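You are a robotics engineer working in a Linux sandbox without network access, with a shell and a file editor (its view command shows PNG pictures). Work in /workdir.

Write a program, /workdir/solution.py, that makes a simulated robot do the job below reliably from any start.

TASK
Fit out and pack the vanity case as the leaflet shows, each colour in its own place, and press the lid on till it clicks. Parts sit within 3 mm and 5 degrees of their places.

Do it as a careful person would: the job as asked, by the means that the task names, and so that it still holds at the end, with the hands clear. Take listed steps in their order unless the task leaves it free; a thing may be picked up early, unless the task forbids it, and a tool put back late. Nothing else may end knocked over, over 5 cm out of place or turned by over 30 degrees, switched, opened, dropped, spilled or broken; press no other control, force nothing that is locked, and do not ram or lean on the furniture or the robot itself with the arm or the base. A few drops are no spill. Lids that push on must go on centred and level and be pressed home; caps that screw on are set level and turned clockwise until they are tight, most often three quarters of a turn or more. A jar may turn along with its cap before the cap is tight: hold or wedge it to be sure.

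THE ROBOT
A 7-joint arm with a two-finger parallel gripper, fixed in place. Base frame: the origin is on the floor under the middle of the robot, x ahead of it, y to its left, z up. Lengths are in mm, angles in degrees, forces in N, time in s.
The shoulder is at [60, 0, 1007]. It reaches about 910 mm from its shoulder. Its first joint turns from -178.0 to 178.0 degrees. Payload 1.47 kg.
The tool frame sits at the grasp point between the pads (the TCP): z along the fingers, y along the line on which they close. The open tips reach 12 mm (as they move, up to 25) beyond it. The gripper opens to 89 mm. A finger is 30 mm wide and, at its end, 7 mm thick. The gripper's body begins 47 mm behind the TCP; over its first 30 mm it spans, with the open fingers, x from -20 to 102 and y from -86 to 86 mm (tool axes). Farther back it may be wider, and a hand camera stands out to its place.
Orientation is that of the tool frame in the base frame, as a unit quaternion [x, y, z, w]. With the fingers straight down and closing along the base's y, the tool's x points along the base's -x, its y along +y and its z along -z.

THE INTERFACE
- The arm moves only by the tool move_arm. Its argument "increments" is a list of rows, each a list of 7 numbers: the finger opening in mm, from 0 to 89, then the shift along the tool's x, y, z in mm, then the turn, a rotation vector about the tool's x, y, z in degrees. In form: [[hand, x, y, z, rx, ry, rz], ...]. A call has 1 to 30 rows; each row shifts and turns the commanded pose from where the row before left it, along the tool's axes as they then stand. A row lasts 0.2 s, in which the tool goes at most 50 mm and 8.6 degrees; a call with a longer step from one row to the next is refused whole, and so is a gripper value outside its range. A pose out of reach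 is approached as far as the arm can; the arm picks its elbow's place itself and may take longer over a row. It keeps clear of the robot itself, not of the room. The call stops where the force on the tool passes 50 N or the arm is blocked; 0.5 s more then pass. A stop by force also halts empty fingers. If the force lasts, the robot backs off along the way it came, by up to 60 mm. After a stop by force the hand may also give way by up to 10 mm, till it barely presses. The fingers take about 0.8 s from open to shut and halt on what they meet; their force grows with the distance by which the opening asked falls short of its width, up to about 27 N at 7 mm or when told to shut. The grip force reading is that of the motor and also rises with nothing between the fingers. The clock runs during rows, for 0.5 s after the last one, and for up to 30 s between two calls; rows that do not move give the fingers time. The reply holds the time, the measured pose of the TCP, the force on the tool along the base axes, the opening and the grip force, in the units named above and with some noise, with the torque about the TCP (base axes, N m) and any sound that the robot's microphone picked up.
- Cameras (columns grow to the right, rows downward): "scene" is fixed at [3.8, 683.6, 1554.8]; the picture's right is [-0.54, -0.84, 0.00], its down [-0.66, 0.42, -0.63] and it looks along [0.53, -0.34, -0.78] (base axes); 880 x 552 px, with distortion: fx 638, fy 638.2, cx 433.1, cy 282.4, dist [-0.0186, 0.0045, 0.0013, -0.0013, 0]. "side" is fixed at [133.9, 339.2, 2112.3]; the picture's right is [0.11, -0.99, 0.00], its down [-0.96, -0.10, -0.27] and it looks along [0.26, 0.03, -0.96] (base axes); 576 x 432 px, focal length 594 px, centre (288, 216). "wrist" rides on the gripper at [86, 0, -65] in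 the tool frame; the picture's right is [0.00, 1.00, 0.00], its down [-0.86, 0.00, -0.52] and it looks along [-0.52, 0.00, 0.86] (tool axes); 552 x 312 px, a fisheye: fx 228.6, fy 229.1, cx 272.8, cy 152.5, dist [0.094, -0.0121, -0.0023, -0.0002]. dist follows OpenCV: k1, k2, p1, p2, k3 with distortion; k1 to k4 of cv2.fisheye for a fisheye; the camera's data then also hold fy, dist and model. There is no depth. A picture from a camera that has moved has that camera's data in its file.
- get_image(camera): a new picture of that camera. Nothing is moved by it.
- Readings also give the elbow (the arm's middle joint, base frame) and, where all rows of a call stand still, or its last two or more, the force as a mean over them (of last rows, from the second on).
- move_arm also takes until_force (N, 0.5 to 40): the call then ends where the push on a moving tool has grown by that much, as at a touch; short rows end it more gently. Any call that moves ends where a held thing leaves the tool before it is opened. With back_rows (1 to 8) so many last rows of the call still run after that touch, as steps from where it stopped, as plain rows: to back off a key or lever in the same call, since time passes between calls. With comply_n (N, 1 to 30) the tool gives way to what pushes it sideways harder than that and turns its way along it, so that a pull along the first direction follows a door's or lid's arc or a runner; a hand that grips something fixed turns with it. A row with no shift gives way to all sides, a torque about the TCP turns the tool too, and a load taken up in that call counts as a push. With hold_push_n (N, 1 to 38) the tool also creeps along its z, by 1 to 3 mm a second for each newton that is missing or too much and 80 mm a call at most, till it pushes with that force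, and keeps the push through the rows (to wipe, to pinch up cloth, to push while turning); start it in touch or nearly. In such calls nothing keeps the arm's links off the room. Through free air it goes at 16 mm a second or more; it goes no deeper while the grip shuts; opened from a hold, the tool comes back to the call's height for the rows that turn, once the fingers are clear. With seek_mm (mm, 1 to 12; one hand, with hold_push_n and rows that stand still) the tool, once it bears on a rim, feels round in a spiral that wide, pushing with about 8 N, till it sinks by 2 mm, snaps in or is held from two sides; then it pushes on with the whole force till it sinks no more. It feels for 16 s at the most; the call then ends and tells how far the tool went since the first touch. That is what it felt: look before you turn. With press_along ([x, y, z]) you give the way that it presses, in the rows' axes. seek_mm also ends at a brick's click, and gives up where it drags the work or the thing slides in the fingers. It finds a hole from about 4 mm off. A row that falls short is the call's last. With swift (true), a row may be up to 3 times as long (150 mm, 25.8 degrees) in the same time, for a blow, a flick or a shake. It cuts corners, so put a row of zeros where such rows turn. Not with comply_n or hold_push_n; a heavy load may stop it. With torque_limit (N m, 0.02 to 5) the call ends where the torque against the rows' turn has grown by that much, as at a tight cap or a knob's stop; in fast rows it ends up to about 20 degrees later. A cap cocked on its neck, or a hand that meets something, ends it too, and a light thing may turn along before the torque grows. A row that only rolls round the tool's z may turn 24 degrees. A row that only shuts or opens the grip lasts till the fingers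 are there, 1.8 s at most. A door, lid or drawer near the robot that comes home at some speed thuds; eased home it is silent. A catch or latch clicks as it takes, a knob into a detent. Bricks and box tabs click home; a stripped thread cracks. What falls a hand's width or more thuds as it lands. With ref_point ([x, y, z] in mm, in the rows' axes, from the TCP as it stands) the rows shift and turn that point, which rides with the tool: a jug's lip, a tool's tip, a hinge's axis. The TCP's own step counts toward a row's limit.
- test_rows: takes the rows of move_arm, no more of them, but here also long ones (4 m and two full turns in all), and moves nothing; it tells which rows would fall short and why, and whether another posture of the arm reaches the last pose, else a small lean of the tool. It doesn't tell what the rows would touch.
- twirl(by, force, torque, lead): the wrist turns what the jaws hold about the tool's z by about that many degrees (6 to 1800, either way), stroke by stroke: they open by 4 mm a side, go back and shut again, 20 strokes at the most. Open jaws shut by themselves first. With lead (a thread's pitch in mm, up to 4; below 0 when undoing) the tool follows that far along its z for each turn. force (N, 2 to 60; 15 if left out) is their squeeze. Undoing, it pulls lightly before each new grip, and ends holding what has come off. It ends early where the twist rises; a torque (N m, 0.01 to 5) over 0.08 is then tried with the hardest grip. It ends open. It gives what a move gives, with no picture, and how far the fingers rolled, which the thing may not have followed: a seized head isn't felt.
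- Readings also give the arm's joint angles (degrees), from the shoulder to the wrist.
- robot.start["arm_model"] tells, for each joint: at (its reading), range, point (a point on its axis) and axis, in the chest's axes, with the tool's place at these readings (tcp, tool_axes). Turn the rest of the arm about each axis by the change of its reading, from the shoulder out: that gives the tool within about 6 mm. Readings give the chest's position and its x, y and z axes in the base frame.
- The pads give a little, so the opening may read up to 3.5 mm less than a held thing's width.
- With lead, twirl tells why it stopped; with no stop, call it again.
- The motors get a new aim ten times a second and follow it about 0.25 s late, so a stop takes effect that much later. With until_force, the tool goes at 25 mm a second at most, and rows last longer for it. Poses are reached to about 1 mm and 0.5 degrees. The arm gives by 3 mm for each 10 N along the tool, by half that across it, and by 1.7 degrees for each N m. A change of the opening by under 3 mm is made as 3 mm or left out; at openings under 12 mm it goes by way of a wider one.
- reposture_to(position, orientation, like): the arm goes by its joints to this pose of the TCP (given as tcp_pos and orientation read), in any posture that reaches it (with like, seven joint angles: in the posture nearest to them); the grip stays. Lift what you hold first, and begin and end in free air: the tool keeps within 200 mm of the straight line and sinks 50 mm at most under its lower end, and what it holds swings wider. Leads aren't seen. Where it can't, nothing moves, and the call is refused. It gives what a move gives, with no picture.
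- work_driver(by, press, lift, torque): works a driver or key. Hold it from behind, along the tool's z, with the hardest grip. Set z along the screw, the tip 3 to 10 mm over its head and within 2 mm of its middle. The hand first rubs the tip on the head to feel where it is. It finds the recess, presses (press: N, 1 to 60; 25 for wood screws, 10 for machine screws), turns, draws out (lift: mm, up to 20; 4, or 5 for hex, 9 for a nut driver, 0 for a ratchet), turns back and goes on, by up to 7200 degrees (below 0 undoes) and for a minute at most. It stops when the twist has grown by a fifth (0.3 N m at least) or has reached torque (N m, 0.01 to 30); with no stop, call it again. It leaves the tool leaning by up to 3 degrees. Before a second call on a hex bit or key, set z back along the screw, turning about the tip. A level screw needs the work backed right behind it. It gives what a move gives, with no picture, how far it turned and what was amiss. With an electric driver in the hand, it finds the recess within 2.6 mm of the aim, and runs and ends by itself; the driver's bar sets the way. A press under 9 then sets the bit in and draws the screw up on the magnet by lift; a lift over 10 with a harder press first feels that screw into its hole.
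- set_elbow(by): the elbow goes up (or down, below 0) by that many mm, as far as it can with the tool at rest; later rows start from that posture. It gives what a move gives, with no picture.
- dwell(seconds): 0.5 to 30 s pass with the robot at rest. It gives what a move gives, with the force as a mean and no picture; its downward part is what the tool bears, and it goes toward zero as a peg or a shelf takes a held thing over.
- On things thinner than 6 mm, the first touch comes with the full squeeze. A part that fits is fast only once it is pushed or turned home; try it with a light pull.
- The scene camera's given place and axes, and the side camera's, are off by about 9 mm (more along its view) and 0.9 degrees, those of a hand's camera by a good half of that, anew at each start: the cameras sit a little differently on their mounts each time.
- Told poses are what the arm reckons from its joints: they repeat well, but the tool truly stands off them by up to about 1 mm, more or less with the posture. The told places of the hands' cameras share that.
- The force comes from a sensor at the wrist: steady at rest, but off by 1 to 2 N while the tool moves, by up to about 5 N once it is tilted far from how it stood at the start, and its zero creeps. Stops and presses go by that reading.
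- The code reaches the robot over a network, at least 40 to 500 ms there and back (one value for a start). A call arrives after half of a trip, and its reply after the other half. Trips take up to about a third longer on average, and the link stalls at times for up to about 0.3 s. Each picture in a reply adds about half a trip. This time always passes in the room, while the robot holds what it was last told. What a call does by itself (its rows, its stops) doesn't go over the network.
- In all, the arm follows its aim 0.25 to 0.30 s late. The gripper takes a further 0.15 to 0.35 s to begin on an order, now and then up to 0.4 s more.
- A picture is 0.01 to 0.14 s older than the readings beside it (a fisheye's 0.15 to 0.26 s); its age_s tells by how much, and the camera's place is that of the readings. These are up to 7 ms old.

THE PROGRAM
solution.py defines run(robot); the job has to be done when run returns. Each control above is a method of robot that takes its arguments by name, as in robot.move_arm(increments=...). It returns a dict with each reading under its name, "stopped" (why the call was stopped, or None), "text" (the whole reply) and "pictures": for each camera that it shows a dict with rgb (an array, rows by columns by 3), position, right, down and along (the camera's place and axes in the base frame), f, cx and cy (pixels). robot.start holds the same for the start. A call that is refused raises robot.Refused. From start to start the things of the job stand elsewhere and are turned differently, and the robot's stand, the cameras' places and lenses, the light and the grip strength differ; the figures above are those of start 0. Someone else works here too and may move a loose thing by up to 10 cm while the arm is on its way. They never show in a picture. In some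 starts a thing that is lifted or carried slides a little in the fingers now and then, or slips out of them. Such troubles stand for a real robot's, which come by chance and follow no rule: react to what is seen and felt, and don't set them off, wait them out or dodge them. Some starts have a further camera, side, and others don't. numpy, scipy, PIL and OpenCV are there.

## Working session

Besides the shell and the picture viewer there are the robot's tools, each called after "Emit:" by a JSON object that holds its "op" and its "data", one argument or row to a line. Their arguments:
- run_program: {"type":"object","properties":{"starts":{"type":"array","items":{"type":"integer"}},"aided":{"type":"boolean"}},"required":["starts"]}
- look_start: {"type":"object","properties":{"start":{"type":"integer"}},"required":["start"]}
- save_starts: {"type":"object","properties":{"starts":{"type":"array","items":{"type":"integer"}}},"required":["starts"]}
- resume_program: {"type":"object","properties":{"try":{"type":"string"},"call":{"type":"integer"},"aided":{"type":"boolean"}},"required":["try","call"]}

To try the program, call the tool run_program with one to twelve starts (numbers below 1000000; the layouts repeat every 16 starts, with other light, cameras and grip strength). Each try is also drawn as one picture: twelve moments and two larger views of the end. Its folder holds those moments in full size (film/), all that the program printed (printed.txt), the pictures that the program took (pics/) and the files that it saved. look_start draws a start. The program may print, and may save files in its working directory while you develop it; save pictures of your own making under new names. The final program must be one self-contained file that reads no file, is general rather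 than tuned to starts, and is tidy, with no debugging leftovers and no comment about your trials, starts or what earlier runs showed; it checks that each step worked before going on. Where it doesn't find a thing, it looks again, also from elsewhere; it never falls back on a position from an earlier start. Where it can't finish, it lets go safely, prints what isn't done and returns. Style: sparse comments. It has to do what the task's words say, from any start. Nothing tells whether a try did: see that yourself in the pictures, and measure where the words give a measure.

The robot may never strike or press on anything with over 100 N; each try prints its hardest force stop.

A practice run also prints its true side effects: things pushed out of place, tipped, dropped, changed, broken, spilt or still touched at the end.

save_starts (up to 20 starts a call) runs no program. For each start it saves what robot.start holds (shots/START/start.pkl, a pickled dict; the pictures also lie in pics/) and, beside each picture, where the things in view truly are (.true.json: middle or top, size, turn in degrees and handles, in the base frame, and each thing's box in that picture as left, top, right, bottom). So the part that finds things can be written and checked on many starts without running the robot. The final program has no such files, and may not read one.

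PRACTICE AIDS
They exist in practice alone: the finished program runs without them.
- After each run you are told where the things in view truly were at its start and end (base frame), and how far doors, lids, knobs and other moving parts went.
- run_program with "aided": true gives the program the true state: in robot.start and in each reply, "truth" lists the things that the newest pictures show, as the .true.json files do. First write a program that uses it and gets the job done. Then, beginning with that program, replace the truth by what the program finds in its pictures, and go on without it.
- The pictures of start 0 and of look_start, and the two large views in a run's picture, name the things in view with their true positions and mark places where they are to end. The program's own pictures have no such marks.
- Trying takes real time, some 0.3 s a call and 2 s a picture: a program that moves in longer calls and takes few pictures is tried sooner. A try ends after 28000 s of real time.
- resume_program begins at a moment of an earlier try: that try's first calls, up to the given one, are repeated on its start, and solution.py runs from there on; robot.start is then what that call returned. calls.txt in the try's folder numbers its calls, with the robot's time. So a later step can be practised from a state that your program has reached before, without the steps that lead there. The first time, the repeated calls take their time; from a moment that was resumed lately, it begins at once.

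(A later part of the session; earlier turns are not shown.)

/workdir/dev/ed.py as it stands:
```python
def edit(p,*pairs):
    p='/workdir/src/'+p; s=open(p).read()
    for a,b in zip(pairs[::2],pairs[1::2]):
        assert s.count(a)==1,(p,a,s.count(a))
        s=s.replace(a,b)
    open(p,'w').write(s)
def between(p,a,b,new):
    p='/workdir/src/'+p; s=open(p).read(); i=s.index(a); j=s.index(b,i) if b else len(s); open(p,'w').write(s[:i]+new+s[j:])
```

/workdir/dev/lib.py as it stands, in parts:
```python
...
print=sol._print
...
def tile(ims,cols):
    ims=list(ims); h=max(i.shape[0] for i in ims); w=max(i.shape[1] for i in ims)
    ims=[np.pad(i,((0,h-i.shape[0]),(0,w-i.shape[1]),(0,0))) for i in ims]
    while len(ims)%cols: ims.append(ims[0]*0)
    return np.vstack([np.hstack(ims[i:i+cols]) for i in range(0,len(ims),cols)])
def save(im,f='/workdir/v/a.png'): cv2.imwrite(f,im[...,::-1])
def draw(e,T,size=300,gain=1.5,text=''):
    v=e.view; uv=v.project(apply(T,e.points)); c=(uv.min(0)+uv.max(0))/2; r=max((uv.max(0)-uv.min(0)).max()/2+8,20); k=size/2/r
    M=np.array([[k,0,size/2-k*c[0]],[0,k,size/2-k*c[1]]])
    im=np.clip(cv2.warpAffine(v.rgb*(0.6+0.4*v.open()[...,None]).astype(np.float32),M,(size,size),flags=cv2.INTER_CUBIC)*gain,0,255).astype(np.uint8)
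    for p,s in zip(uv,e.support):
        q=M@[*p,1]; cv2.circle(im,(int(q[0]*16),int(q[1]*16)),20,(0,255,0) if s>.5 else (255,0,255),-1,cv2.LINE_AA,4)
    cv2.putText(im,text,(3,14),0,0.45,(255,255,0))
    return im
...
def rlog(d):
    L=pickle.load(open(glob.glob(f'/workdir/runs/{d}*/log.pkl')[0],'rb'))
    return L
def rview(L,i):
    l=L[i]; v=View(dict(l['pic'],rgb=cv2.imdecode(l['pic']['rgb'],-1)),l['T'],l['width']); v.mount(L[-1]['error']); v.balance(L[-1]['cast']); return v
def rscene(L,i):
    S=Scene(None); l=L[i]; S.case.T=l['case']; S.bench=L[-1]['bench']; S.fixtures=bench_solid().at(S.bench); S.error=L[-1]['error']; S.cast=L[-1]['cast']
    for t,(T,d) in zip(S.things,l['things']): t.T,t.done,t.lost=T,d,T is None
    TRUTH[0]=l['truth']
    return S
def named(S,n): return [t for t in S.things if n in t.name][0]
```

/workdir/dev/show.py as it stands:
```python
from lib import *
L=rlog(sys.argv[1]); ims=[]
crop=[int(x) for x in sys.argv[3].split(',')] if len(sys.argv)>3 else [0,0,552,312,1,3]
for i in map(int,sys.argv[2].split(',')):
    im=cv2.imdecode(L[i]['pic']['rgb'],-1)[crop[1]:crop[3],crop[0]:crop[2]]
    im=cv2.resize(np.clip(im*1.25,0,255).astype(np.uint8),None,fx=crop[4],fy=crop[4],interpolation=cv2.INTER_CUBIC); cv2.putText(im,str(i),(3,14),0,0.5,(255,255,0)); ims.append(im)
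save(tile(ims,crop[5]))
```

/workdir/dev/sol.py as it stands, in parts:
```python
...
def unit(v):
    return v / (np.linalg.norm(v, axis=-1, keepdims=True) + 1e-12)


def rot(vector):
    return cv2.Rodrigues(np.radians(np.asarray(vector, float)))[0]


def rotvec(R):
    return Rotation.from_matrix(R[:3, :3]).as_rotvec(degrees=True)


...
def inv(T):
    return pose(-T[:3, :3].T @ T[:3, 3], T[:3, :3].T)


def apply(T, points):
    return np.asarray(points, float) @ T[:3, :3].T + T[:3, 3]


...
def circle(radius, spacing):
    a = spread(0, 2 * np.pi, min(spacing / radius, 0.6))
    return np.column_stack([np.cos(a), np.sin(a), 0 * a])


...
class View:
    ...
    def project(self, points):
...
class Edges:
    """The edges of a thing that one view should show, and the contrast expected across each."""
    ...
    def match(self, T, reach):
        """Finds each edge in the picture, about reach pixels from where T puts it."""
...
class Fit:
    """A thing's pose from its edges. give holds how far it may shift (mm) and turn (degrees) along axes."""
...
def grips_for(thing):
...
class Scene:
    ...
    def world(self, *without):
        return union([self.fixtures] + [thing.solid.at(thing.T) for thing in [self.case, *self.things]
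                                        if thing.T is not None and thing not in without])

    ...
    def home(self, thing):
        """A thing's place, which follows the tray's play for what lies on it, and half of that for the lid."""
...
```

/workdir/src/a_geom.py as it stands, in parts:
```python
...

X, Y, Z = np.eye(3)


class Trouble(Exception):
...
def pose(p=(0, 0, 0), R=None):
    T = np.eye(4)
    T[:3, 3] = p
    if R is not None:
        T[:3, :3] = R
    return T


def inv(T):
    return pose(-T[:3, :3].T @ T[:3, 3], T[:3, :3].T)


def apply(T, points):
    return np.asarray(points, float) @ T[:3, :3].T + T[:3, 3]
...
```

View /workdir/v/a.png

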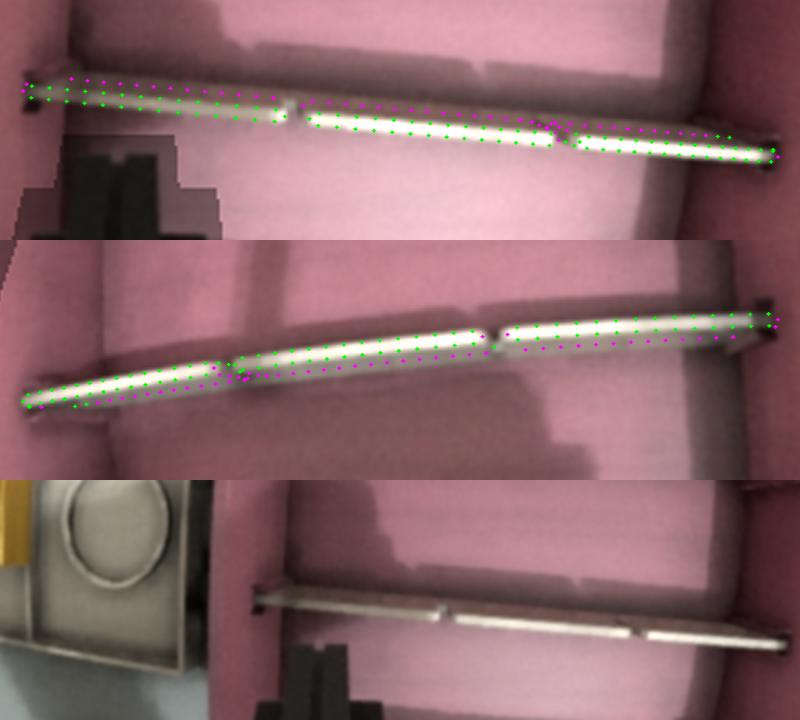

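```bash
cd /workdir && ls runs/013_start32/pics | wc -l; ls runs/013_start32/pics | tail -3; tail -3 runs/013_start32/calls.txt | cut -c1-200; for s in 32 38; do echo == $s; grep -E "inspect|PRINT.*(stopped|close|slip|way|moved|met|miss)|REPLY|caught" runs/013_start$s/notes.txt | cut -c1-170; done
```

```text
198
570_wrist.png
572_wrist.json
572_wrist.png
518 1158.4 s move_arm
519 1159.8 s move_arm
520 1162.3 s move_arm
== 32
 130.3 p14  inspect long divider 0.63 0.73 10.59 273 [0.33 0.54 0.12] [0.65 0.07] err [0.7 1.  1. ] yaw -0 tilt 0
 186.3 p18  inspect left short divider 0.89 0.91 1.06 190 [ 0.48 -0.01  0.41] [0.66 0.14] err [0.  0.9 1.3] yaw -0 tilt 0
 226.8 p20  PRINT right short divider: it missed its grooves
 320.6 p27  inspect right short divider 0.90 0.90 1.71 190 [0.09 0.31 0.26] [0.42 0.23] err [-0.9  0.6  1.3] yaw 0 tilt 0
 370.6 p31  inspect red bottle 0.59 0.60 2.29 137 [0.44 0.87 0.01] [0.98 0.01] err [-0.7  0.7  0.5] yaw 18 tilt 0
 419.0 p35  inspect purple bottle 0.65 0.67 1.94 137 [-0.34  0.49  0.03] [0.45 0.01] err [0.  1.2 0.3] yaw -46 tilt 0
 468.5 p39  inspect teal bottle 0.68 0.68 1.70 137 [-1.03  0.34  0.  ] [1.03 0.01] err [-0.   1.   0.8] yaw -33 tilt 0
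 518.8 p43  inspect green pot 0.56 0.60 0.91 229 [0.02 0.56 0.16] [0.55 0.  ] err [-0.3  0.5  1. ] yaw 142 tilt 0
 569.5 p47  inspect blue pot 0.55 0.60 1.41 228 [-0.5   0.33  0.11] [0.56 0.  ] err [-1.1  1.1  0.9] yaw -52 tilt 0
 619.1 p51  inspect yellow pot 0.57 0.60 1.12 228 [-0.52  0.98  0.11] [1.05 0.01] err [-0.8  0.9  0.6] yaw -100 tilt 0
 634.3 p52  PRINT tray: the fingers did not close on it
 690.3 p58  inspect tray 0.82 0.82 0.00 1024 [-0.78 -1.08  1.27] [1.81 0.25] err [-0.9  1.5  1.1] yaw 0 tilt 0
 742.2 p62  inspect silver lipstick 0.39 0.48 5.73 355 [-0.04  1.64  0.02] [1.64 0.62] err [-1.5  0.7 -0.6] yaw -1 tilt 90
 789.0 p66  inspect orange lipstick 0.51 0.67 4.17 368 [-0.02  0.06  2.45] [2.5  2.71] err [-0.5  0.5  1.9] yaw 1 tilt 0
 832.1 p70  inspect orange lipstick 0.56 0.64 3.38 347 [-1.43 -0.46  0.17] [1.51 0.12] err [-0.6  0.2  0.1] yaw 0 tilt 0
 881.9 p74  inspect black lipstick 0.50 0.39 7.06 144 [ 1.27  1.54 -0.01] [2.08 0.93] err [-0.8  4.9  2.7] yaw 1 tilt 0
 967.4 p80  inspect black lipstick 0.50 0.43 7.58 142 [2.66 1.35 0.01] [3.11 0.23] err [-0.   5.5  2.7] yaw 1 tilt 0
1051.9 p86  inspect black lipstick 0.48 0.42 11.86 141 [ 2.75  1.55 -0.01] [3.29 0.45] err [-0.7  5.   2.7] yaw 2 tilt 0
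1138.4 p92  inspect black lipstick 0.35 0.48 6.63 142 [2.18 0.99 0.01] [2.5 4.6] err [-0.5  3.7  2.7] yaw 6 tilt 0
1150.2 p95  PRINT black lipstick: it has moved
1150.2 p95  PRINT black lipstick: there is no way to grip it
== 38
  80.6 p13  REPLY None None 0.00 [174.7 237.  887.7] True
 158.5 p23  inspect long divider 0.71 0.84 9.49 247 [-0.15  0.06 -0.02] [0.15 0.26] err [-0.1  1.2 -0.7] yaw -0 tilt 0
 211.0 p27  inspect left short divider 0.90 0.91 1.42 190 [ 0.37 -0.28 -0.05] [0.51 0.18] err [-1.1  1.  -0.8] yaw -180 tilt 0
 264.4 p31  inspect right short divider 0.91 0.91 0.27 187 [ 0.69 -0.24 -0.79] [1.11 0.17] err [-0.2  1.4 -1.4] yaw 0 tilt 0
 312.6 p35  inspect red bottle 0.63 0.66 2.17 131 [0.33 0.35 0.02] [0.45 0.01] err [ 0.4  1.1 -1. ] yaw 168 tilt 0
 325.8 p36  PRINT purple bottle: the fingers did not close on it
 382.0 p42  inspect purple bottle 0.68 0.69 0.99 128 [-0.9  -0.15  0.01] [0.9  0.01] err [-0.1  0.7 -1. ] yaw 165 tilt 0
 428.8 p46  inspect teal bottle 0.69 0.69 1.42 131 [-1.24  0.38  0.02] [1.24 0.  ] err [ 0.3  1.2 -1.1] yaw -73 tilt 0
 477.8 p50  inspect green pot 0.64 0.66 1.17 204 [-0.67  0.29  0.09] [0.69 0.  ] err [ 0.2  1.2 -0.9] yaw 168 tilt 0
 565.2 p56  inspect blue pot 0.59 0.62 1.03 205 [-0.65  0.72  0.05] [0.91 0.01] err [ 0.3  0.9 -0.9] yaw -117 tilt 0
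 610.1 p60  inspect yellow pot 0.60 0.60 0.45 205 [-1.39 -0.58 -0.01] [1.5  0.01] err [ 0.3  1.2 -1. ] yaw 45 tilt 0
 645.1 p62  caught at 28.18 -13.03 1
 663.3 p64  inspect tray 0.81 0.81 0.01 1025 [ 0.43  0.62 -0.05] [0.8  0.29] err [-0.3  0.7 -0.5] yaw 0 tilt 0
 715.1 p68  inspect silver lipstick 0.50 0.53 3.82 322 [0.45 3.67 0.13] [3.7  0.27] err [ 0.5  0.9 -0.8] yaw -0 tilt 90
 756.2 p72  inspect silver lipstick 0.52 0.54 3.05 320 [-0.41  3.01  0.12] [3.04 0.14] err [ 0.1  1.1 -0.7] yaw 0 tilt 90
 797.8 p76  inspect silver lipstick 0.50 0.54 3.39 315 [0.41 3.42 0.14] [3.45 0.01] err [-0.4  1.3 -0.6] yaw 0 tilt 90
 839.5 p80  inspect silver lipstick 0.54 0.58 2.11 313 [0.33 2.21 0.13] [2.26 0.28] err [0.4 1.1 0.3] yaw -0 tilt 90
 851.6 p81  PRINT silver lipstick: the arm stopped: stopped in row 10: the force on the tool changed by as much as was asked; the commanded pose now lies on the row's lin
 906.1 p87  inspect silver lipstick 0.55 0.55 2.93 212 [-0.14  4.57  0.04] [4.7  0.05] err [0.5 1.3 2.8] yaw 0 tilt 90
 947.3 p91  inspect silver lipstick 0.55 0.58 2.47 211 [-0.08  4.62  0.05] [4.75 0.13] err [0.6 1.4 2.8] yaw -0 tilt 90
 988.9 p95  inspect silver lipstick 0.54 0.56 3.51 212 [0.4  4.72 0.06] [4.86 0.2 ] err [0.3 2.2 2.8] yaw 0 tilt 90
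1030.7 p99  inspect silver lipstick 0.19 0.56 10.05 212 [0.88 4.41 2.02] [5.69 4.11] err [1.1 1.1 4.7] yaw 0 tilt 90
```

```bash
cd /workdir && export OMP_NUM_THREADS=1 && grep -E " p(6[4-8]) " runs/013_start38/notes.txt | cut -c1-200; python3 dev/show.py 013_start38 66,67,68,85,86,87
```

```text
 663.3 p64  case 0.41 204 [0.67 0.77 0.08] [ 0.05  0.04 -0.09]
 663.3 p64  inspect tray 0.81 0.81 0.01 1025 [ 0.43  0.62 -0.05] [0.8  0.29] err [-0.3  0.7 -0.5] yaw 0 tilt 0
 663.3 p64  PRINT tray: in place
 663.3 p64  plan silver lipstick 4.43 (1.20 0.83 2.40 32 24)
 670.1 p65  recheck silver lipstick 1.15 0.54 123 0.99 err [-0.3  2.7 -0.8] yaw 1 tilt 90
 677.5 p65  take silver lipstick width 19.80 miss [-0.21 -0.21  0.12] [ 0.11  0.28 -0.  ] force [-0.2  0.2  0.5]
 693.3 p66  hold silver lipstick 1.11 1.11 0.52 116 [ 0.09 -0.01 -0.6 ] [-0.03 -0.08  0.  ] width 19.80 19.80 nominal err [-0.3 -0.  -0.5] yaw -0 tilt 94
 693.3 p66  case 0.74 330 [0.32 0.78 0.48] [ 0.06  0.03 -0.13]
 700.1 p66  feel 4 None height 3.85 force [-0.5  0.2  0.4] [-0.01 -0.08  0.  ]
 702.7 p66  feel -1 None height -0.46 force [-0.2  0.2  1.4] [-0.01 -0.1   0.  ]
 715.1 p68  case 0.81 957 [ 0.66  0.8  -0.08] [ 0.08  0.02 -0.12]
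 715.1 p68  inspect silver lipstick 0.50 0.53 3.82 322 [0.45 3.67 0.13] [3.7  0.27] err [ 0.5  0.9 -0.8] yaw -0 tilt 90
 715.1 p68  plan silver lipstick 5.92 (1.20 2.33 2.38 32 24)
```

View /workdir/v/a.png

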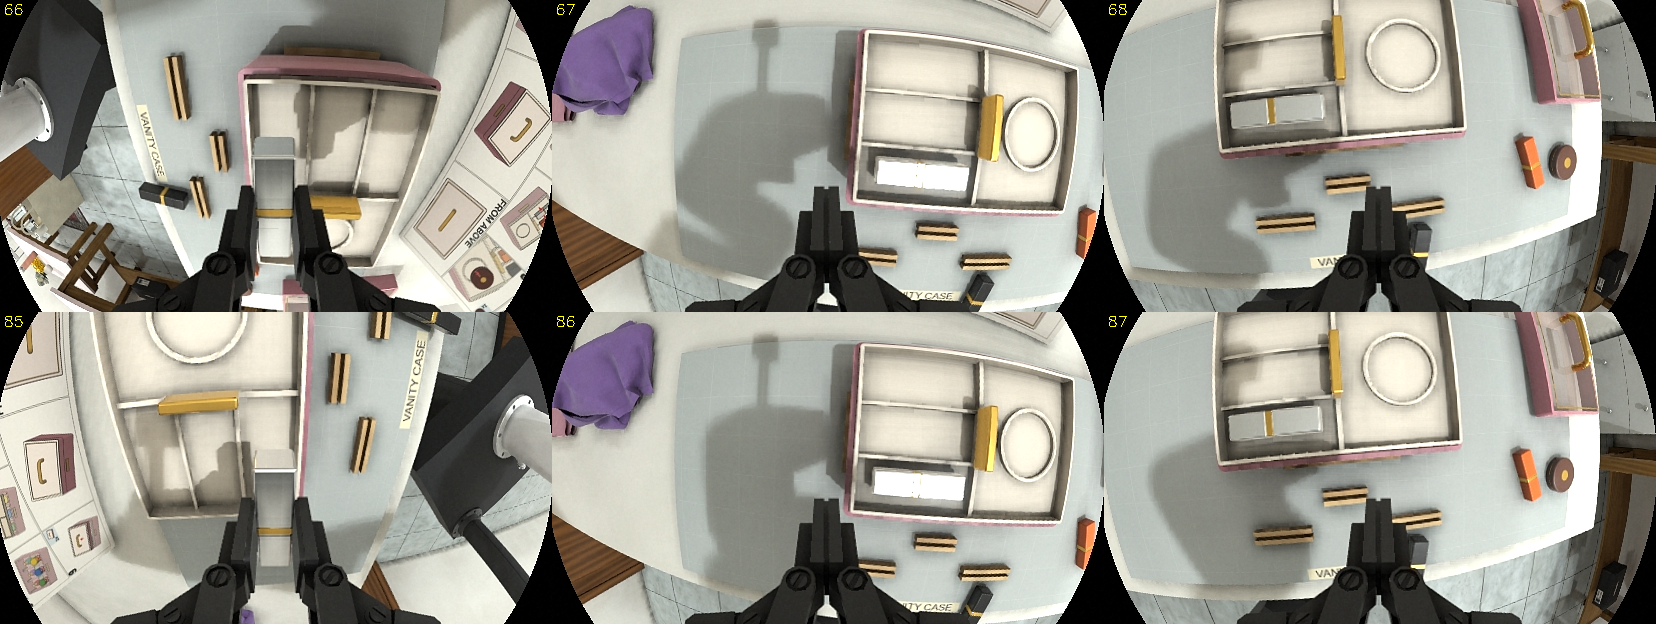

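```bash
cd /workdir/dev && export OMP_NUM_THREADS=1 && cat > t11.py <<'E'
from lib import *
for run,idx,n in (('013_start38',[64,66,68,69,70,72,76,80,81,82,84,87,91],'silver'),('013_start32',[58,62,66,70,71,72,74,80],'black')):
    L=rlog(run); B=L[-1]['bench']
    for i in idx:
        tr=L[i]['truth']
        out=[]
        for t in tr:
            if 'tray' in t['name'] or 'square' in t['name'] and abs(t['centre'][2]-835)<20 or t['name'].startswith('vanity') :
                out.append(f"{t['name'][:6]} {apply(inv(B),t['centre']).round(1)} y{t['yaw']} t{t.get('tilt',0)}")
        print(i,L[i]['tag'][0][:6],' | '.join(out))
print([ (t['name'],t.get('size')) for t in L[3]['truth']])
E
python3 t11.py
```

```text
64 look_f lift-o [ 1.4  0.7 79.8] y-45.0 t0 | vanity [345.2  70.8  31.8] y-133.0 t6 | vanity [ 1.4 -0.7 35.8] y-45.0 t0
66 delive lift-o [ 1.4  0.7 79.8] y-45.0 t0 | vanity [345.2  70.8  31.8] y-133.0 t6 | vanity [ 1.4 -0.7 35.8] y-45.0 t0
68 look_f lift-o [ 1.4  0.7 79.8] y-45.0 t0 | silver [-50.3 -40.9  76.8] y-45.0 t90 | vanity [345.2  70.8  31.8] y-133.0 t6 | vanity [ -0.1 -61.5  -2.2] y-45.0 t0
69 move lift-o [ 1.4  0.7 79.8] y-45.0 t0 | silver [-50.3 -40.9  76.8] y-45.0 t90 | vanity [345.2  70.8  31.8] y-133.0 t6 | vanity [ 1.4 -0.7 35.8] y-45.0 t0
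70 delive lift-o [ 1.4  0.7 79.8] y-45.0 t0 | vanity [345.2  70.8  31.8] y-133.0 t6 | vanity [ 1.4 -0.7 35.8] y-45.0 t0
72 look_f lift-o [ 1.4  0.7 79.8] y-45.0 t0 | silver [-51.  -41.6  76.8] y-45.0 t90 | vanity [345.2  70.8  31.8] y-133.0 t6 | vanity [ -0.1 -61.5  -2.2] y-45.0 t0
76 look_f lift-o [ 1.4  0.7 79.8] y-45.0 t0 | silver [-49.6 -41.6  76.8] y-45.0 t90 | vanity [345.2  70.8  31.8] y-133.0 t6 | vanity [ -0.1 -61.5  -2.2] y-45.0 t0
80 look_f lift-o [ 1.4  0.7 79.8] y-45.0 t0 | silver [-50.3 -42.3  76.8] y-45.0 t90 | vanity [345.2  70.8  31.8] y-133.0 t6 | vanity [ -0.1 -61.5  -2.2] y-45.0 t0
81 move lift-o [ 1.4  0.7 79.8] y-45.0 t0 | silver [-50.3 -42.3  76.8] y-45.0 t90 | vanity [345.2  70.8  31.8] y-133.0 t6 | vanity [ 1.4 -0.7 35.8] y-45.0 t0
82 look_f lift-o [ 1.4  0.7 79.8] y-45.0 t0 | silver [-50.3 -42.3  76.8] y-45.0 t90 | vanity [345.2  70.8  31.8] y-133.0 t6 | vanity [ 1.4 -0.7 35.8] y-45.0 t0
84 move lift-o [ 1.4  0.7 79.8] y-45.0 t0 | silver [-50.3 -42.3  76.8] y-45.0 t90 | vanity [345.2  70.8  31.8] y-133.0 t6 | vanity [ 1.4 -0.7 35.8] y-45.0 t0
87 look_f lift-o [ 1.4  0.7 79.8] y-45.0 t0 | silver [-49.6 -40.2  76.8] y-45.0 t90 | vanity [345.2  70.8  31.8] y-133.0 t6 | vanity [ 1.4 -0.7 35.8] y-45.0 t0
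91 look_f lift-o [ 1.4  0.7 79.8] y-45.0 t0 | silver [-49.6 -40.2  76.8] y-45.0 t90 | vanity [345.2  70.8  31.8] y-133.0 t6 | vanity [ 1.4 -0.7 35.8] y-45.0 t0
58 look_f lift-o [-0.  -1.1 78.4] y-45.0 t0 | vanity [253.2  24.1  34.4] y-45.0 t0 | vanity [-0.   0.3 34.4] y-45.0 t0
62 look_f lift-o [-0.  -1.1 78.4] y-45.0 t0 | silver [-51.  -43.4  75.4] y-45.0 t90 | vanity [253.2  24.1  34.4] y-45.0 t0 | vanity [  0.6 -61.2  -3.6] y-45.0 t0
66 look_f lift-o [-0.  -1.1 78.4] y-45.0 t0 | orange [-52.3   0.4  75.4] y-45.0 t0 | silver [-51.  -43.4  75.4] y-45.0 t90 | vanity [253.2  24.1  34.4] y-45.0 t0 | vanity [-0.   0.3 34.4] y-45.0 t0
70 look_f lift-o [-0.  -1.1 78.4] y-45.0 t0 | orange [-53.   -0.3  75.4] y-45.0 t0 | silver [-51.  -43.4  75.4] y-45.0 t90 | vanity [253.2  24.1  34.4] y-45.0 t0 | vanity [-0.   0.3 34.4] y-45.0 t0
71 move lift-o [-0.  -1.1 78.4] y-45.0 t0 | orange [-53.   -0.3  75.4] y-45.0 t0 | silver [-51.  -43.4  75.4] y-45.0 t90 | vanity [253.2  24.1  34.4] y-45.0 t0 | vanity [  0.6 -61.2  -3.6] y-45.0 t0
72 delive lift-o [-0.  -1.1 78.4] y-45.0 t0 | orange [-53.   -0.3  75.4] y-45.0 t0 | silver [-51.  -43.4  75.4] y-45.0 t90 | vanity [253.2  24.1  34.4] y-45.0 t0 | vanity [-0.   0.3 34.4] y-45.0 t0
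74 look_f lift-o [-0.  -1.1 78.4] y-45.0 t0 | black  [-49.5  41.4  75.4] y-45.0 t0 | orange [-53.   -0.3  75.4] y-45.0 t0 | silver [-51.  -43.4  75.4] y-45.0 t90 | vanity [253.2  24.1  34.4] y-45.0 t0 | vanity [-0.   0.3 34.4] y-45.0 t0
80 look_f lift-o [-0.  -1.1 78.4] y-45.0 t0 | black  [-48.8  40.7  75.4] y-46.0 t0 | orange [-53.   -0.3  75.4] y-45.0 t0 | silver [-51.  -43.4  75.4] y-45.0 t90 | vanity [253.2  24.1  34.4] y-45.0 t0 | vanity [-0.   0.3 34.4] y-45.0 t0
[('long divider', [209.0, 3.0, 40.0]), ('short divider', [139.0, 3.0, 40.0]), ('short divider', [139.0, 3.0, 40.0]), ('red mini polish bottle', [32.0, 32.0, 54.0]), ('purple mini polish bottle', [32.0, 32.0, 54.0]), ('teal mini polish bottle', [32.0, 32.0, 54.0]), ('green travel pot', [40.0, 40.0, 48.0]), ('blue travel pot', [40.0, 40.0, 48.0]), ('yellow travel pot', [40.0, 40.0, 48.0]), ('lift-out tray', [208.0, 138.0, 34.0]), ('black square lipstick', [74.0, 20.0, 20.0]), ('orange square lipstick', [74.0, 20.0, 20.0]), ('silver square lipstick', [74.0, 20.0, 20.0]), ('bronzer compact', [56.0, 56.0, 17.0]), ('vanity case lid', [220.0, 150.0, 70.0]), ('vanity case', [220.0, 150.0, 70.0])]
```

```bash
cd /workdir && grep -E " p(8[0-7]) " runs/013_start38/notes.txt | grep -v plan | cut -c1-170; grep -E " p(7[0-4]) " runs/013_start32/notes.txt | cut -c1-170;  python3 dev/show.py 013_start32 72,73,74
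```

```text
 839.5 p80  case 0.72 961 [0.38 0.74 1.35] [ 0.17  0.04 -0.15]
 839.5 p80  inspect silver lipstick 0.54 0.58 2.11 313 [0.33 2.21 0.13] [2.26 0.28] err [0.4 1.1 0.3] yaw -0 tilt 90
 845.9 p81  recheck silver lipstick 1.24 0.54 185 0.74 err [0.8 1.6 0.3] yaw -0 tilt 90
 851.6 p81  PRINT silver lipstick: the arm stopped: stopped in row 10: the force on the tool changed by as much as was asked; the commanded pose now lies on the row's lin
 862.6 p83  locate silver lipstick [ 1.01  0.99  0.59  0.18  0.   -1.46 -5.54] err [0.4 1.4 1.6] yaw 0 tilt 90
 870.3 p84  recheck silver lipstick 1.23 0.58 185 0.95 err [1.2 1.3 1.6] yaw 0 tilt 90
 876.4 p84  take silver lipstick width 19.80 miss [-0.22  0.01 -0.25] [ 0.05  0.01 -0.08] force [-0.4  0.2  0.8]
 883.4 p85  hold silver lipstick 1.11 1.11 0.54 114 [-0.37 -0.02  0.79] [-0.    1.35 -0.02] width 19.80 19.80 nominal err [0.6 0.1 1. ] yaw 0 tilt 96
 883.4 p85  case 0.77 327 [ 1.14 -0.08  4.49] [ 0.2   0.06 -0.28]
 890.2 p85  feel 4 None height 3.17 force [-0.2  0.3  0.3] [-0.01 -0.04  0.  ]
 893.6 p85  feel -1 stopped in row 8: the force on height -0.83 force [-0.3  0.3  0.8] [-0.03 -0.04  0.  ]
 906.1 p87  case 0.26 924 [ 1.14 -0.08  4.49] [ 0.2   0.06 -0.28]
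 906.1 p87  inspect silver lipstick 0.55 0.55 2.93 212 [-0.14  4.57  0.04] [4.7  0.05] err [0.5 1.3 2.8] yaw 0 tilt 90
 832.1 p70  case 0.80 1034 [-0.08  1.51 -0.69] [ 0.02 -0.01 -0.19]
 832.1 p70  inspect orange lipstick 0.56 0.64 3.38 347 [-1.43 -0.46  0.17] [1.51 0.12] err [-0.6  0.2  0.1] yaw 0 tilt 0
 832.1 p70  PRINT orange lipstick: in place
 832.1 p70  plan black lipstick 8.80 (1.20 0.01 7.59 38 24)
 838.9 p71  recheck black lipstick 1.39 0.74 136 0.79 err [-0.6  1.8  0.8] yaw -1 tilt 0
 847.0 p71  take black lipstick width 19.90 miss [-0.62  0.62 -0.02] [0.01 0.2  0.24] force [0.2 0.  0.6]
 858.4 p72  hold black lipstick 1.29 1.29 0.70 110 [ 0.11 -0.12  0.02] [-0.05  0.57 -0.1 ] width 19.90 19.90 nominal err [-0.9 -0.3  0.8] yaw -0 tilt 9
 858.4 p72  case 0.80 324 [ 0.56  1.45 -0.01] [ 0.02  0.01 -0.1 ]
 866.1 p72  feel 4 None height 3.86 force [ 0.1 -0.1  0.6] [0.   0.02 0.02]
 868.8 p72  feel -1 None height 0.24 force [-0.1 -0.4  2.6] [0.13 0.07 0.01]
 881.9 p74  case 0.48 912 [-0.08  2.33  2.17] [-0.01 -0.02  0.5 ]
 881.9 p74  inspect black lipstick 0.50 0.39 7.06 144 [ 1.27  1.54 -0.01] [2.08 0.93] err [-0.8  4.9  2.7] yaw 1 tilt 0
 881.9 p74  plan black lipstick 16 None
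 881.9 p74  plan black lipstick 12.73 (1.20 11.02 0.51 32 29)
```

View /workdir/v/a.png

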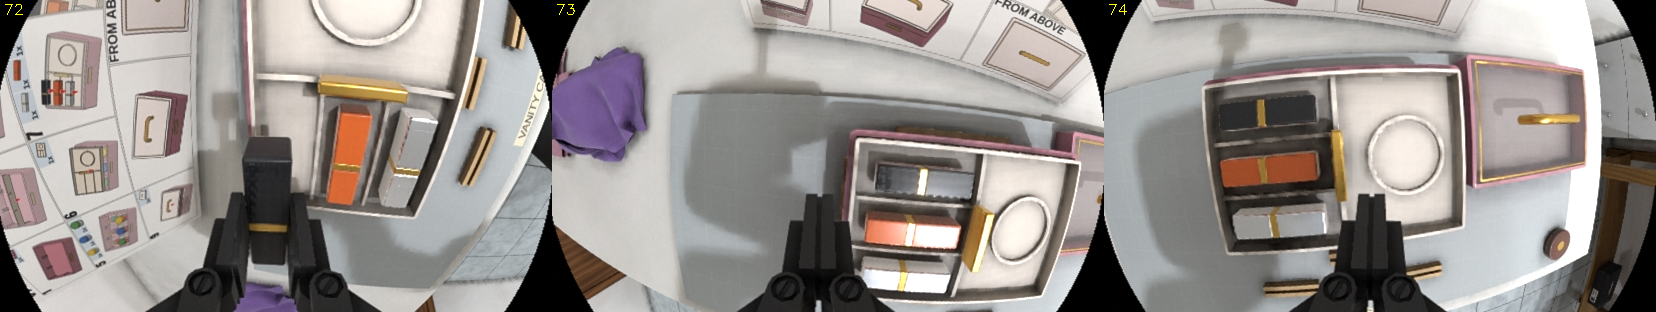

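```bash
cd /workdir/dev && export OMP_NUM_THREADS=1 && cat > t12.py <<'E'
from lib import *
L=rlog('013_start32'); S=rscene(L,71); th=S.tray; B=S.bench
ims=[]
for i in (69,70,71,72,73,74,79,80):
    v=rview(L,i)
    f=Fit(th,th.T,[v],S.world(th),(3,3,3,0.1,0.1,1),reaches=(4,2.5,1.5,1,1))
    print(i,L[i]['tag'][0],round(f.quality,2),f.count,(inv(B)@f.T)[:3,3],rotvec(inv(B)@f.T),'age',L[i]['pic'].get('age_s'),apply(inv(B),v.eye), L[i]['clock'])
    if i in (73,74): ims.append(draw(f.edges[0],th.T,600,1.1))
save(tile(ims,2))
E
python3 t12.py; sed -n '395,415p' ../runs/013_start32/calls.txt | tr '\n' ';'
```

```text
69 look_from 0.82 496 [-1.86  0.75 64.  ] [-0.1   0.02  0.16] age 0.227 [-101.48   32.18  246.53] 828.9
70 look_from 0.78 528 [-0.77  0.18 63.64] [-0.12  0.04  0.03] age 0.227 [  1.52 -18.47 247.26] 832.1
71 move 0.48 145 [ 0.15  0.33 61.08] [-0.13  0.03  0.16] age 0.228 [ 298.28 -205.    196.18] 838.9
72 deliver 0.72 362 [-0.18  0.38 63.28] [-0.13  0.07  0.09] age 0.243 [ 31.67  23.05 219.6 ] 858.4
73 look_from 0.81 450 [-1.77  1.31 64.21] [-0.09  0.04  0.2 ] age 0.249 [-100.18   75.17  249.23] 878.7
74 look_from 0.81 497 [-0.62  0.56 63.91] [-0.11  0.05  0.11] age 0.228 [  2.45  24.09 250.37] 881.9
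79 look_from 0.8 468 [-1.68  1.39 64.11] [-0.09  0.04  0.2 ] age 0.227 [-98.5   74.55 251.64] 964.2
80 look_from 0.82 495 [-0.92  0.66 63.89] [-0.11  0.04  0.13] age 0.25 [  4.18  24.54 251.45] 967.4
395 901.4 s move_arm;396 905.1 s move_arm;397 905.4 s get_image;398 907.6 s move_arm;399 910.8 s move_arm;400 913.5 s move_arm;401 915.1 s move_arm;402 916.4 s dwell;403 918.1 s move_arm;404 920.7 s move_arm;405 921.8 s test_rows;406 922.1 s test_rows;407 924.6 s move_arm;408 926.0 s move_arm;409 926.4 s get_image;410 929.3 s move_arm;411 932.4 s move_arm;412 934.2 s move_arm;413 936.8 s move_arm;414 940.5 s move_arm;415 944.1 s move_arm;
```

```bash
cd /workdir/dev && export OMP_NUM_THREADS=1 && cat > t13.py <<'E'
from lib import *
# mean signed misfit (mm) of each model line of a thing after per-view fit
def lines(th,f,acc):
    for e in f.edges:
        e.match(f.T,1.5); P=apply(f.T,e.points); uv=e.view.project(P)
        off=((e.found-uv)*e.across).sum(1)
        G=((e.view.project(P+0.1*np.eye(4,3)[:,None]@f.T[:3,:3].T)-uv)*e.across).sum(2)[:3].T/0.1
        for p,t,o,g,s in zip(e.points,e.tangents,off,G,e.strength):
            if s>0.5: acc.append((p,t,o,g))
acc=[]
for run,i0,idx in (('013_start32',71,(57,58,60,61,62,64,65,66,69,70,72,73,74)),('013_start38',69,(63,64,66,67,68,70,71,72,85,86,87))):
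    L=rlog(run)
    for i in idx:
        S=rscene(L,max(i,idx[2])); th=S.tray; v=rview(L,i); T=S.bench@th.place
        f=Fit(th,T,[v],S.world(th),(3,3,3,0.1,0.1,1),reaches=(4,2.5,1.5,1,1))
        print(i,round(f.quality,2),(inv(T)@f.T)[:3,3],end=' | ')
        lines(th,f,acc)
    print()
groups={}
for p,t,o,g in acc:
    ax=np.abs(t).argmax()
    r=np.hypot(p[0]-55.5,p[1])
    if abs(p[2]-10)<.1 and p[0]>10: key=('ring',round(r/3)*3,10); n=unit(np.array([p[0]-55.5,p[1],0]))
    elif ax==0: key=('y',round(abs(p[1]),1),round(p[2],1)); n=Y*np.sign(p[1])
    elif ax==1: key=('x',round(abs(p[0]),1),round(p[2],1)); n=X*np.sign(p[0])
    else: continue
    groups.setdefault(key,[]).append((g@n,g[2],o))
for k,a in sorted(groups.items()):
    a=np.array(a)
    if len(a)>40:
        s=np.linalg.lstsq(np.vstack([a[:,:2],[[0,1]]]),np.append(a[:,2],0),rcond=None)[0]
        print(k,len(a),'out,up',s,'only out',round((a[:,0]@a[:,2])/(a[:,0]@a[:,0]),2))
E
python3 t13.py
```

```text
57 0.8 [-0.94  0.45  0.4 ] | 58 0.83 [-0.86  0.39  0.05] | 60 0.75 [-0.53  0.33 -0.13] | 61 0.8 [-0.87  0.45  0.13] | 62 0.82 [-0.79  0.44 -0.04] | 64 0.73 [-0.44  0.17 -0.05] | 65 0.83 [-1.02  0.65  0.2 ] | 66 0.8 [-1.19  0.36  0.05] | 69 0.83 [-0.89  0.48  0.49] | 70 0.81 [-0.83  0.39 -0.15] | 72 0.75 [-0.46  0.19 -0.  ] | 73 0.82 [-0.9   0.64  0.54] | 74 0.83 [-0.73  0.35  0.17] | 
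63 0.81 [1.25 1.46 0.18] | 64 0.81 [ 1.01  1.2  -0.15] | 66 0.71 [0.76 1.3  0.44] | 67 0.83 [0.92 1.41 0.12] | 68 0.78 [ 1.21  1.27 -0.35] | 70 0.77 [0.85 1.06 0.13] | 71 0.83 [0.63 1.62 0.26] | 72 0.82 [ 0.92  1.29 -0.1 ] | 85 0.76 [ 0.7   0.99 -0.04] | 86 0.82 [0.91 1.45 0.04] | 87 0.82 [ 1.31  1.26 -0.05] | 
('ring', 30, 10) 939 out,up [-0.31 -0.84] only out -0.41
('ring', 33, 10) 960 out,up [-0.12  0.18] only out -0.1
('x', np.float64(2.0), np.float64(12.0)) 730 out,up [-0.12  0.24] only out -0.12
('x', np.float64(3.5), np.float64(12.0)) 183 out,up [-0.02  1.17] only out -0.41
('x', np.float64(3.5), np.float64(34.5)) 333 out,up [ 0.34 -1.22] only out 0.06
('x', np.float64(101.0), np.float64(18.3)) 984 out,up [ 0.07 -0.1 ] only out 0.03
('x', np.float64(104.0), np.float64(18.3)) 1062 out,up [-0.06  0.16] only out 0.01
('y', np.float64(20.5), np.float64(10.0)) 940 out,up [0.1  0.26] only out 0.13
('y', np.float64(23.5), np.float64(10.0)) 903 out,up [-0.14  0.14] only out -0.13
('y', np.float64(24.5), np.float64(34.5)) 78 out,up [ 0.21 -1.22] only out -0.06
('y', np.float64(66.0), np.float64(18.3)) 1638 out,up [0.04 0.11] only out 0.07
('y', np.float64(69.0), np.float64(18.3)) 1689 out,up [-0.03 -0.23] only out -0.1
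```

```bash
cd /workdir && export OMP_NUM_THREADS=1 && grep -E " p(19|20|21) " runs/013_start32/notes.txt | grep -v plan | cut -c1-190; python3 dev/show.py 013_start41 12,27,31,32,36,40 200,0,346,312,2,6
```

```text
 192.2 p19  recheck right short divider 1.78 0.87 96 0.25 err [-1.   0.8  1.1] yaw -0 tilt 0
 199.9 p19  take right short divider width 2.90 miss [-0.3   0.07  0.38] [ 0.16 -0.03 -0.03] force [-0.9 -1.1  0.5]
 211.0 p20  hold right short divider 1.29 1.29 0.56 36 [-0.01  0.08 -0.68] [0.05 0.85 0.17] width 2.90 2.90 nominal err [-0.1 -0.1  0.8] yaw -0 tilt 0
 211.0 p20  case 0.79 260 [-0.03  0.78  0.18] [ 0.01 -0.01 -0.06]
 219.3 p20  feel 57.00 None height 56.73 force [ 0.  -0.2 -0.2] [ 0.04 -0.01  0.  ]
 226.8 p20  feel 4 stopped in row 11: the force o height 32.36 force [-3.9 -4.3  0.4] [0.01 0.05 0.  ]
 226.8 p20  PRINT right short divider: it missed its grooves
 239.6 p21  hold right short divider 1.09 1.09 0.54 36 [-0.05 -0.19 -1.31] [-0.13  1.25 -0.31] width 2.90 2.90 nominal err [-1.   0.   1.3] yaw 0 tilt 0
 247.4 p21  feel 4 None height 3.66 force [ 0.  -0.2  0.2] [ 0.04 -0.02  0.02]
 250.1 p21  feel -1 None height 0.58 force [ 0.1 -0.3  2.5] [0.07 0.01 0.01]
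```

View /workdir/v/a.png

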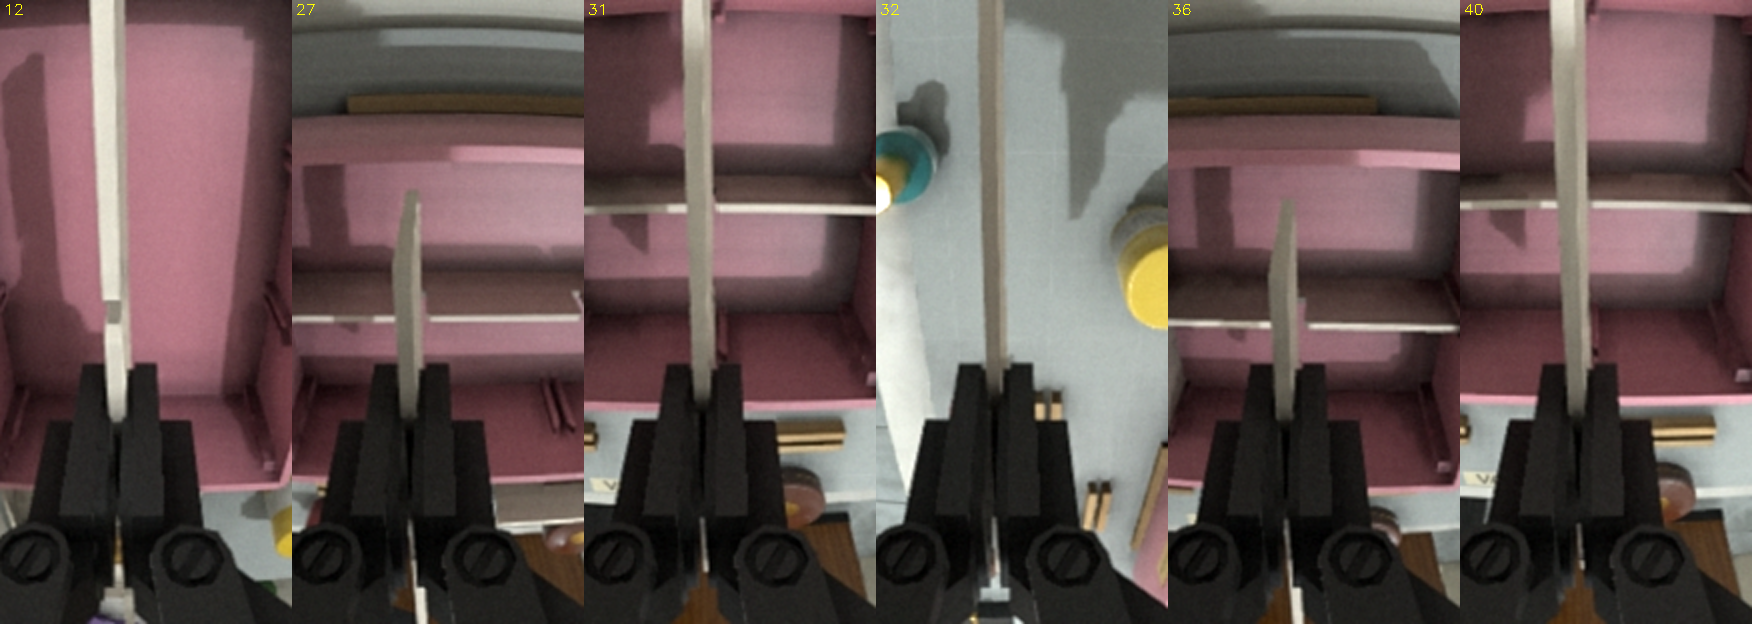

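```bash
cd /workdir/dev && export OMP_NUM_THREADS=1 && python3 - <<'E'
from ed import *
edit('a_geom.py','''def inv(T):
    return pose(-T[:3, :3].T @ T[:3, 3], T[:3, :3].T)


''','','X, Y, Z = np.eye(3)\n','X, Y, Z = np.eye(3)\ninv = np.linalg.inv\n')
E
cat > t14.py <<'E'
from lib import *
ims=[]
for run,i,n,w in (('013_start41',44,'red',16),('013_start41',52,'purple',16),('013_start41',56,'teal',16),('013_start41',46,'red',0),('013_start41',53,'purple',0),('013_start41',76,'yellow',40),('013_start41',67,'green',0),('013_start32',66,'orange',0)):
    L=rlog(run); S=rscene(L,i); v=rview(L,i); th=named(S,n)
    if w:
        g=[g for g in grips_for(th) if abs(g.T[0,2])<.01][0]; T=L[i]['T']@inv(g.T)
        T=pose(L[i]['T'][:3,3]-(g.T[2,3])*Z)
    else: T=Fit(th,S.home(th),[v],S.world(th),(5,5,.2,.1,.1,5)).T
    e=Edges(v,th,T,S.world(th)); e.match(T,1)
    ims.append(draw(e,T,400,1.3,n))
save(tile(ims,4))
E
python3 t14.py
```

```text
(no output)
```

View /workdir/v/a.png

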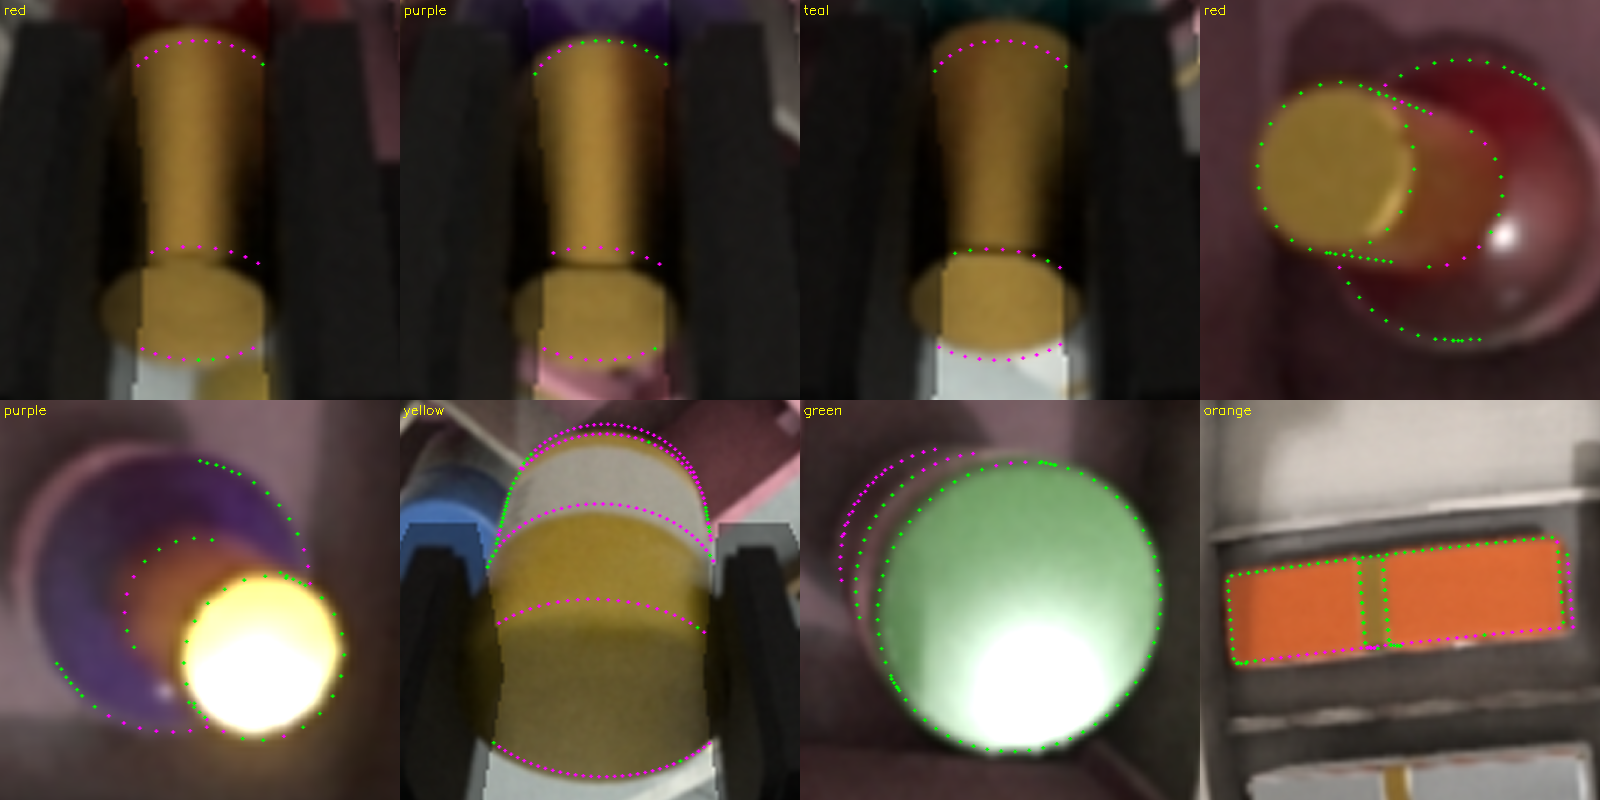

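```bash
cd /workdir/dev && export OMP_NUM_THREADS=1 && cat > t14.py <<'E'
from lib import *
ims=[]
for run,i,n,w in (('013_start41',44,'red',16),('013_start41',52,'purple',16),('013_start41',56,'teal',16),('013_start32',29,'red',16),('013_start38',44,'teal',16)):
    L=rlog(run); S=rscene(L,i); v=rview(L,i); th=named(S,n)
    g=[g for g in grips_for(th) if abs(g.T[0,2])<.01][0]
    T=pose(L[i]['T'][:3,3]-(g.T[2,3])*Z)
    k=4; x0,y0=233,100
    im=np.clip(cv2.resize(v.rgb[y0:y0+130,x0:x0+85],None,fx=k,fy=k,interpolation=cv2.INTER_CUBIC)*1.6,0,255).astype(np.uint8)
    d=unit((v.eye-T[:3,3])*[1,1,0])
    for r,z,c in ((16,0,(0,255,0)),(16,20,(255,255,0)),(8,27,(0,255,255)),(8,54,(0,255,255))):
        for a in range(-90,91,30):
            q=(v.project(T[:3,3]+z*Z+r*rot(Z*a)@d)-[x0,y0]+.5)*k
            cv2.circle(im,(int(q[0]),int(q[1])),2,c,-1)
    ims.append(im)
save(tile(ims,5))
E
python3 t14.py
```

```text
(no output)
```

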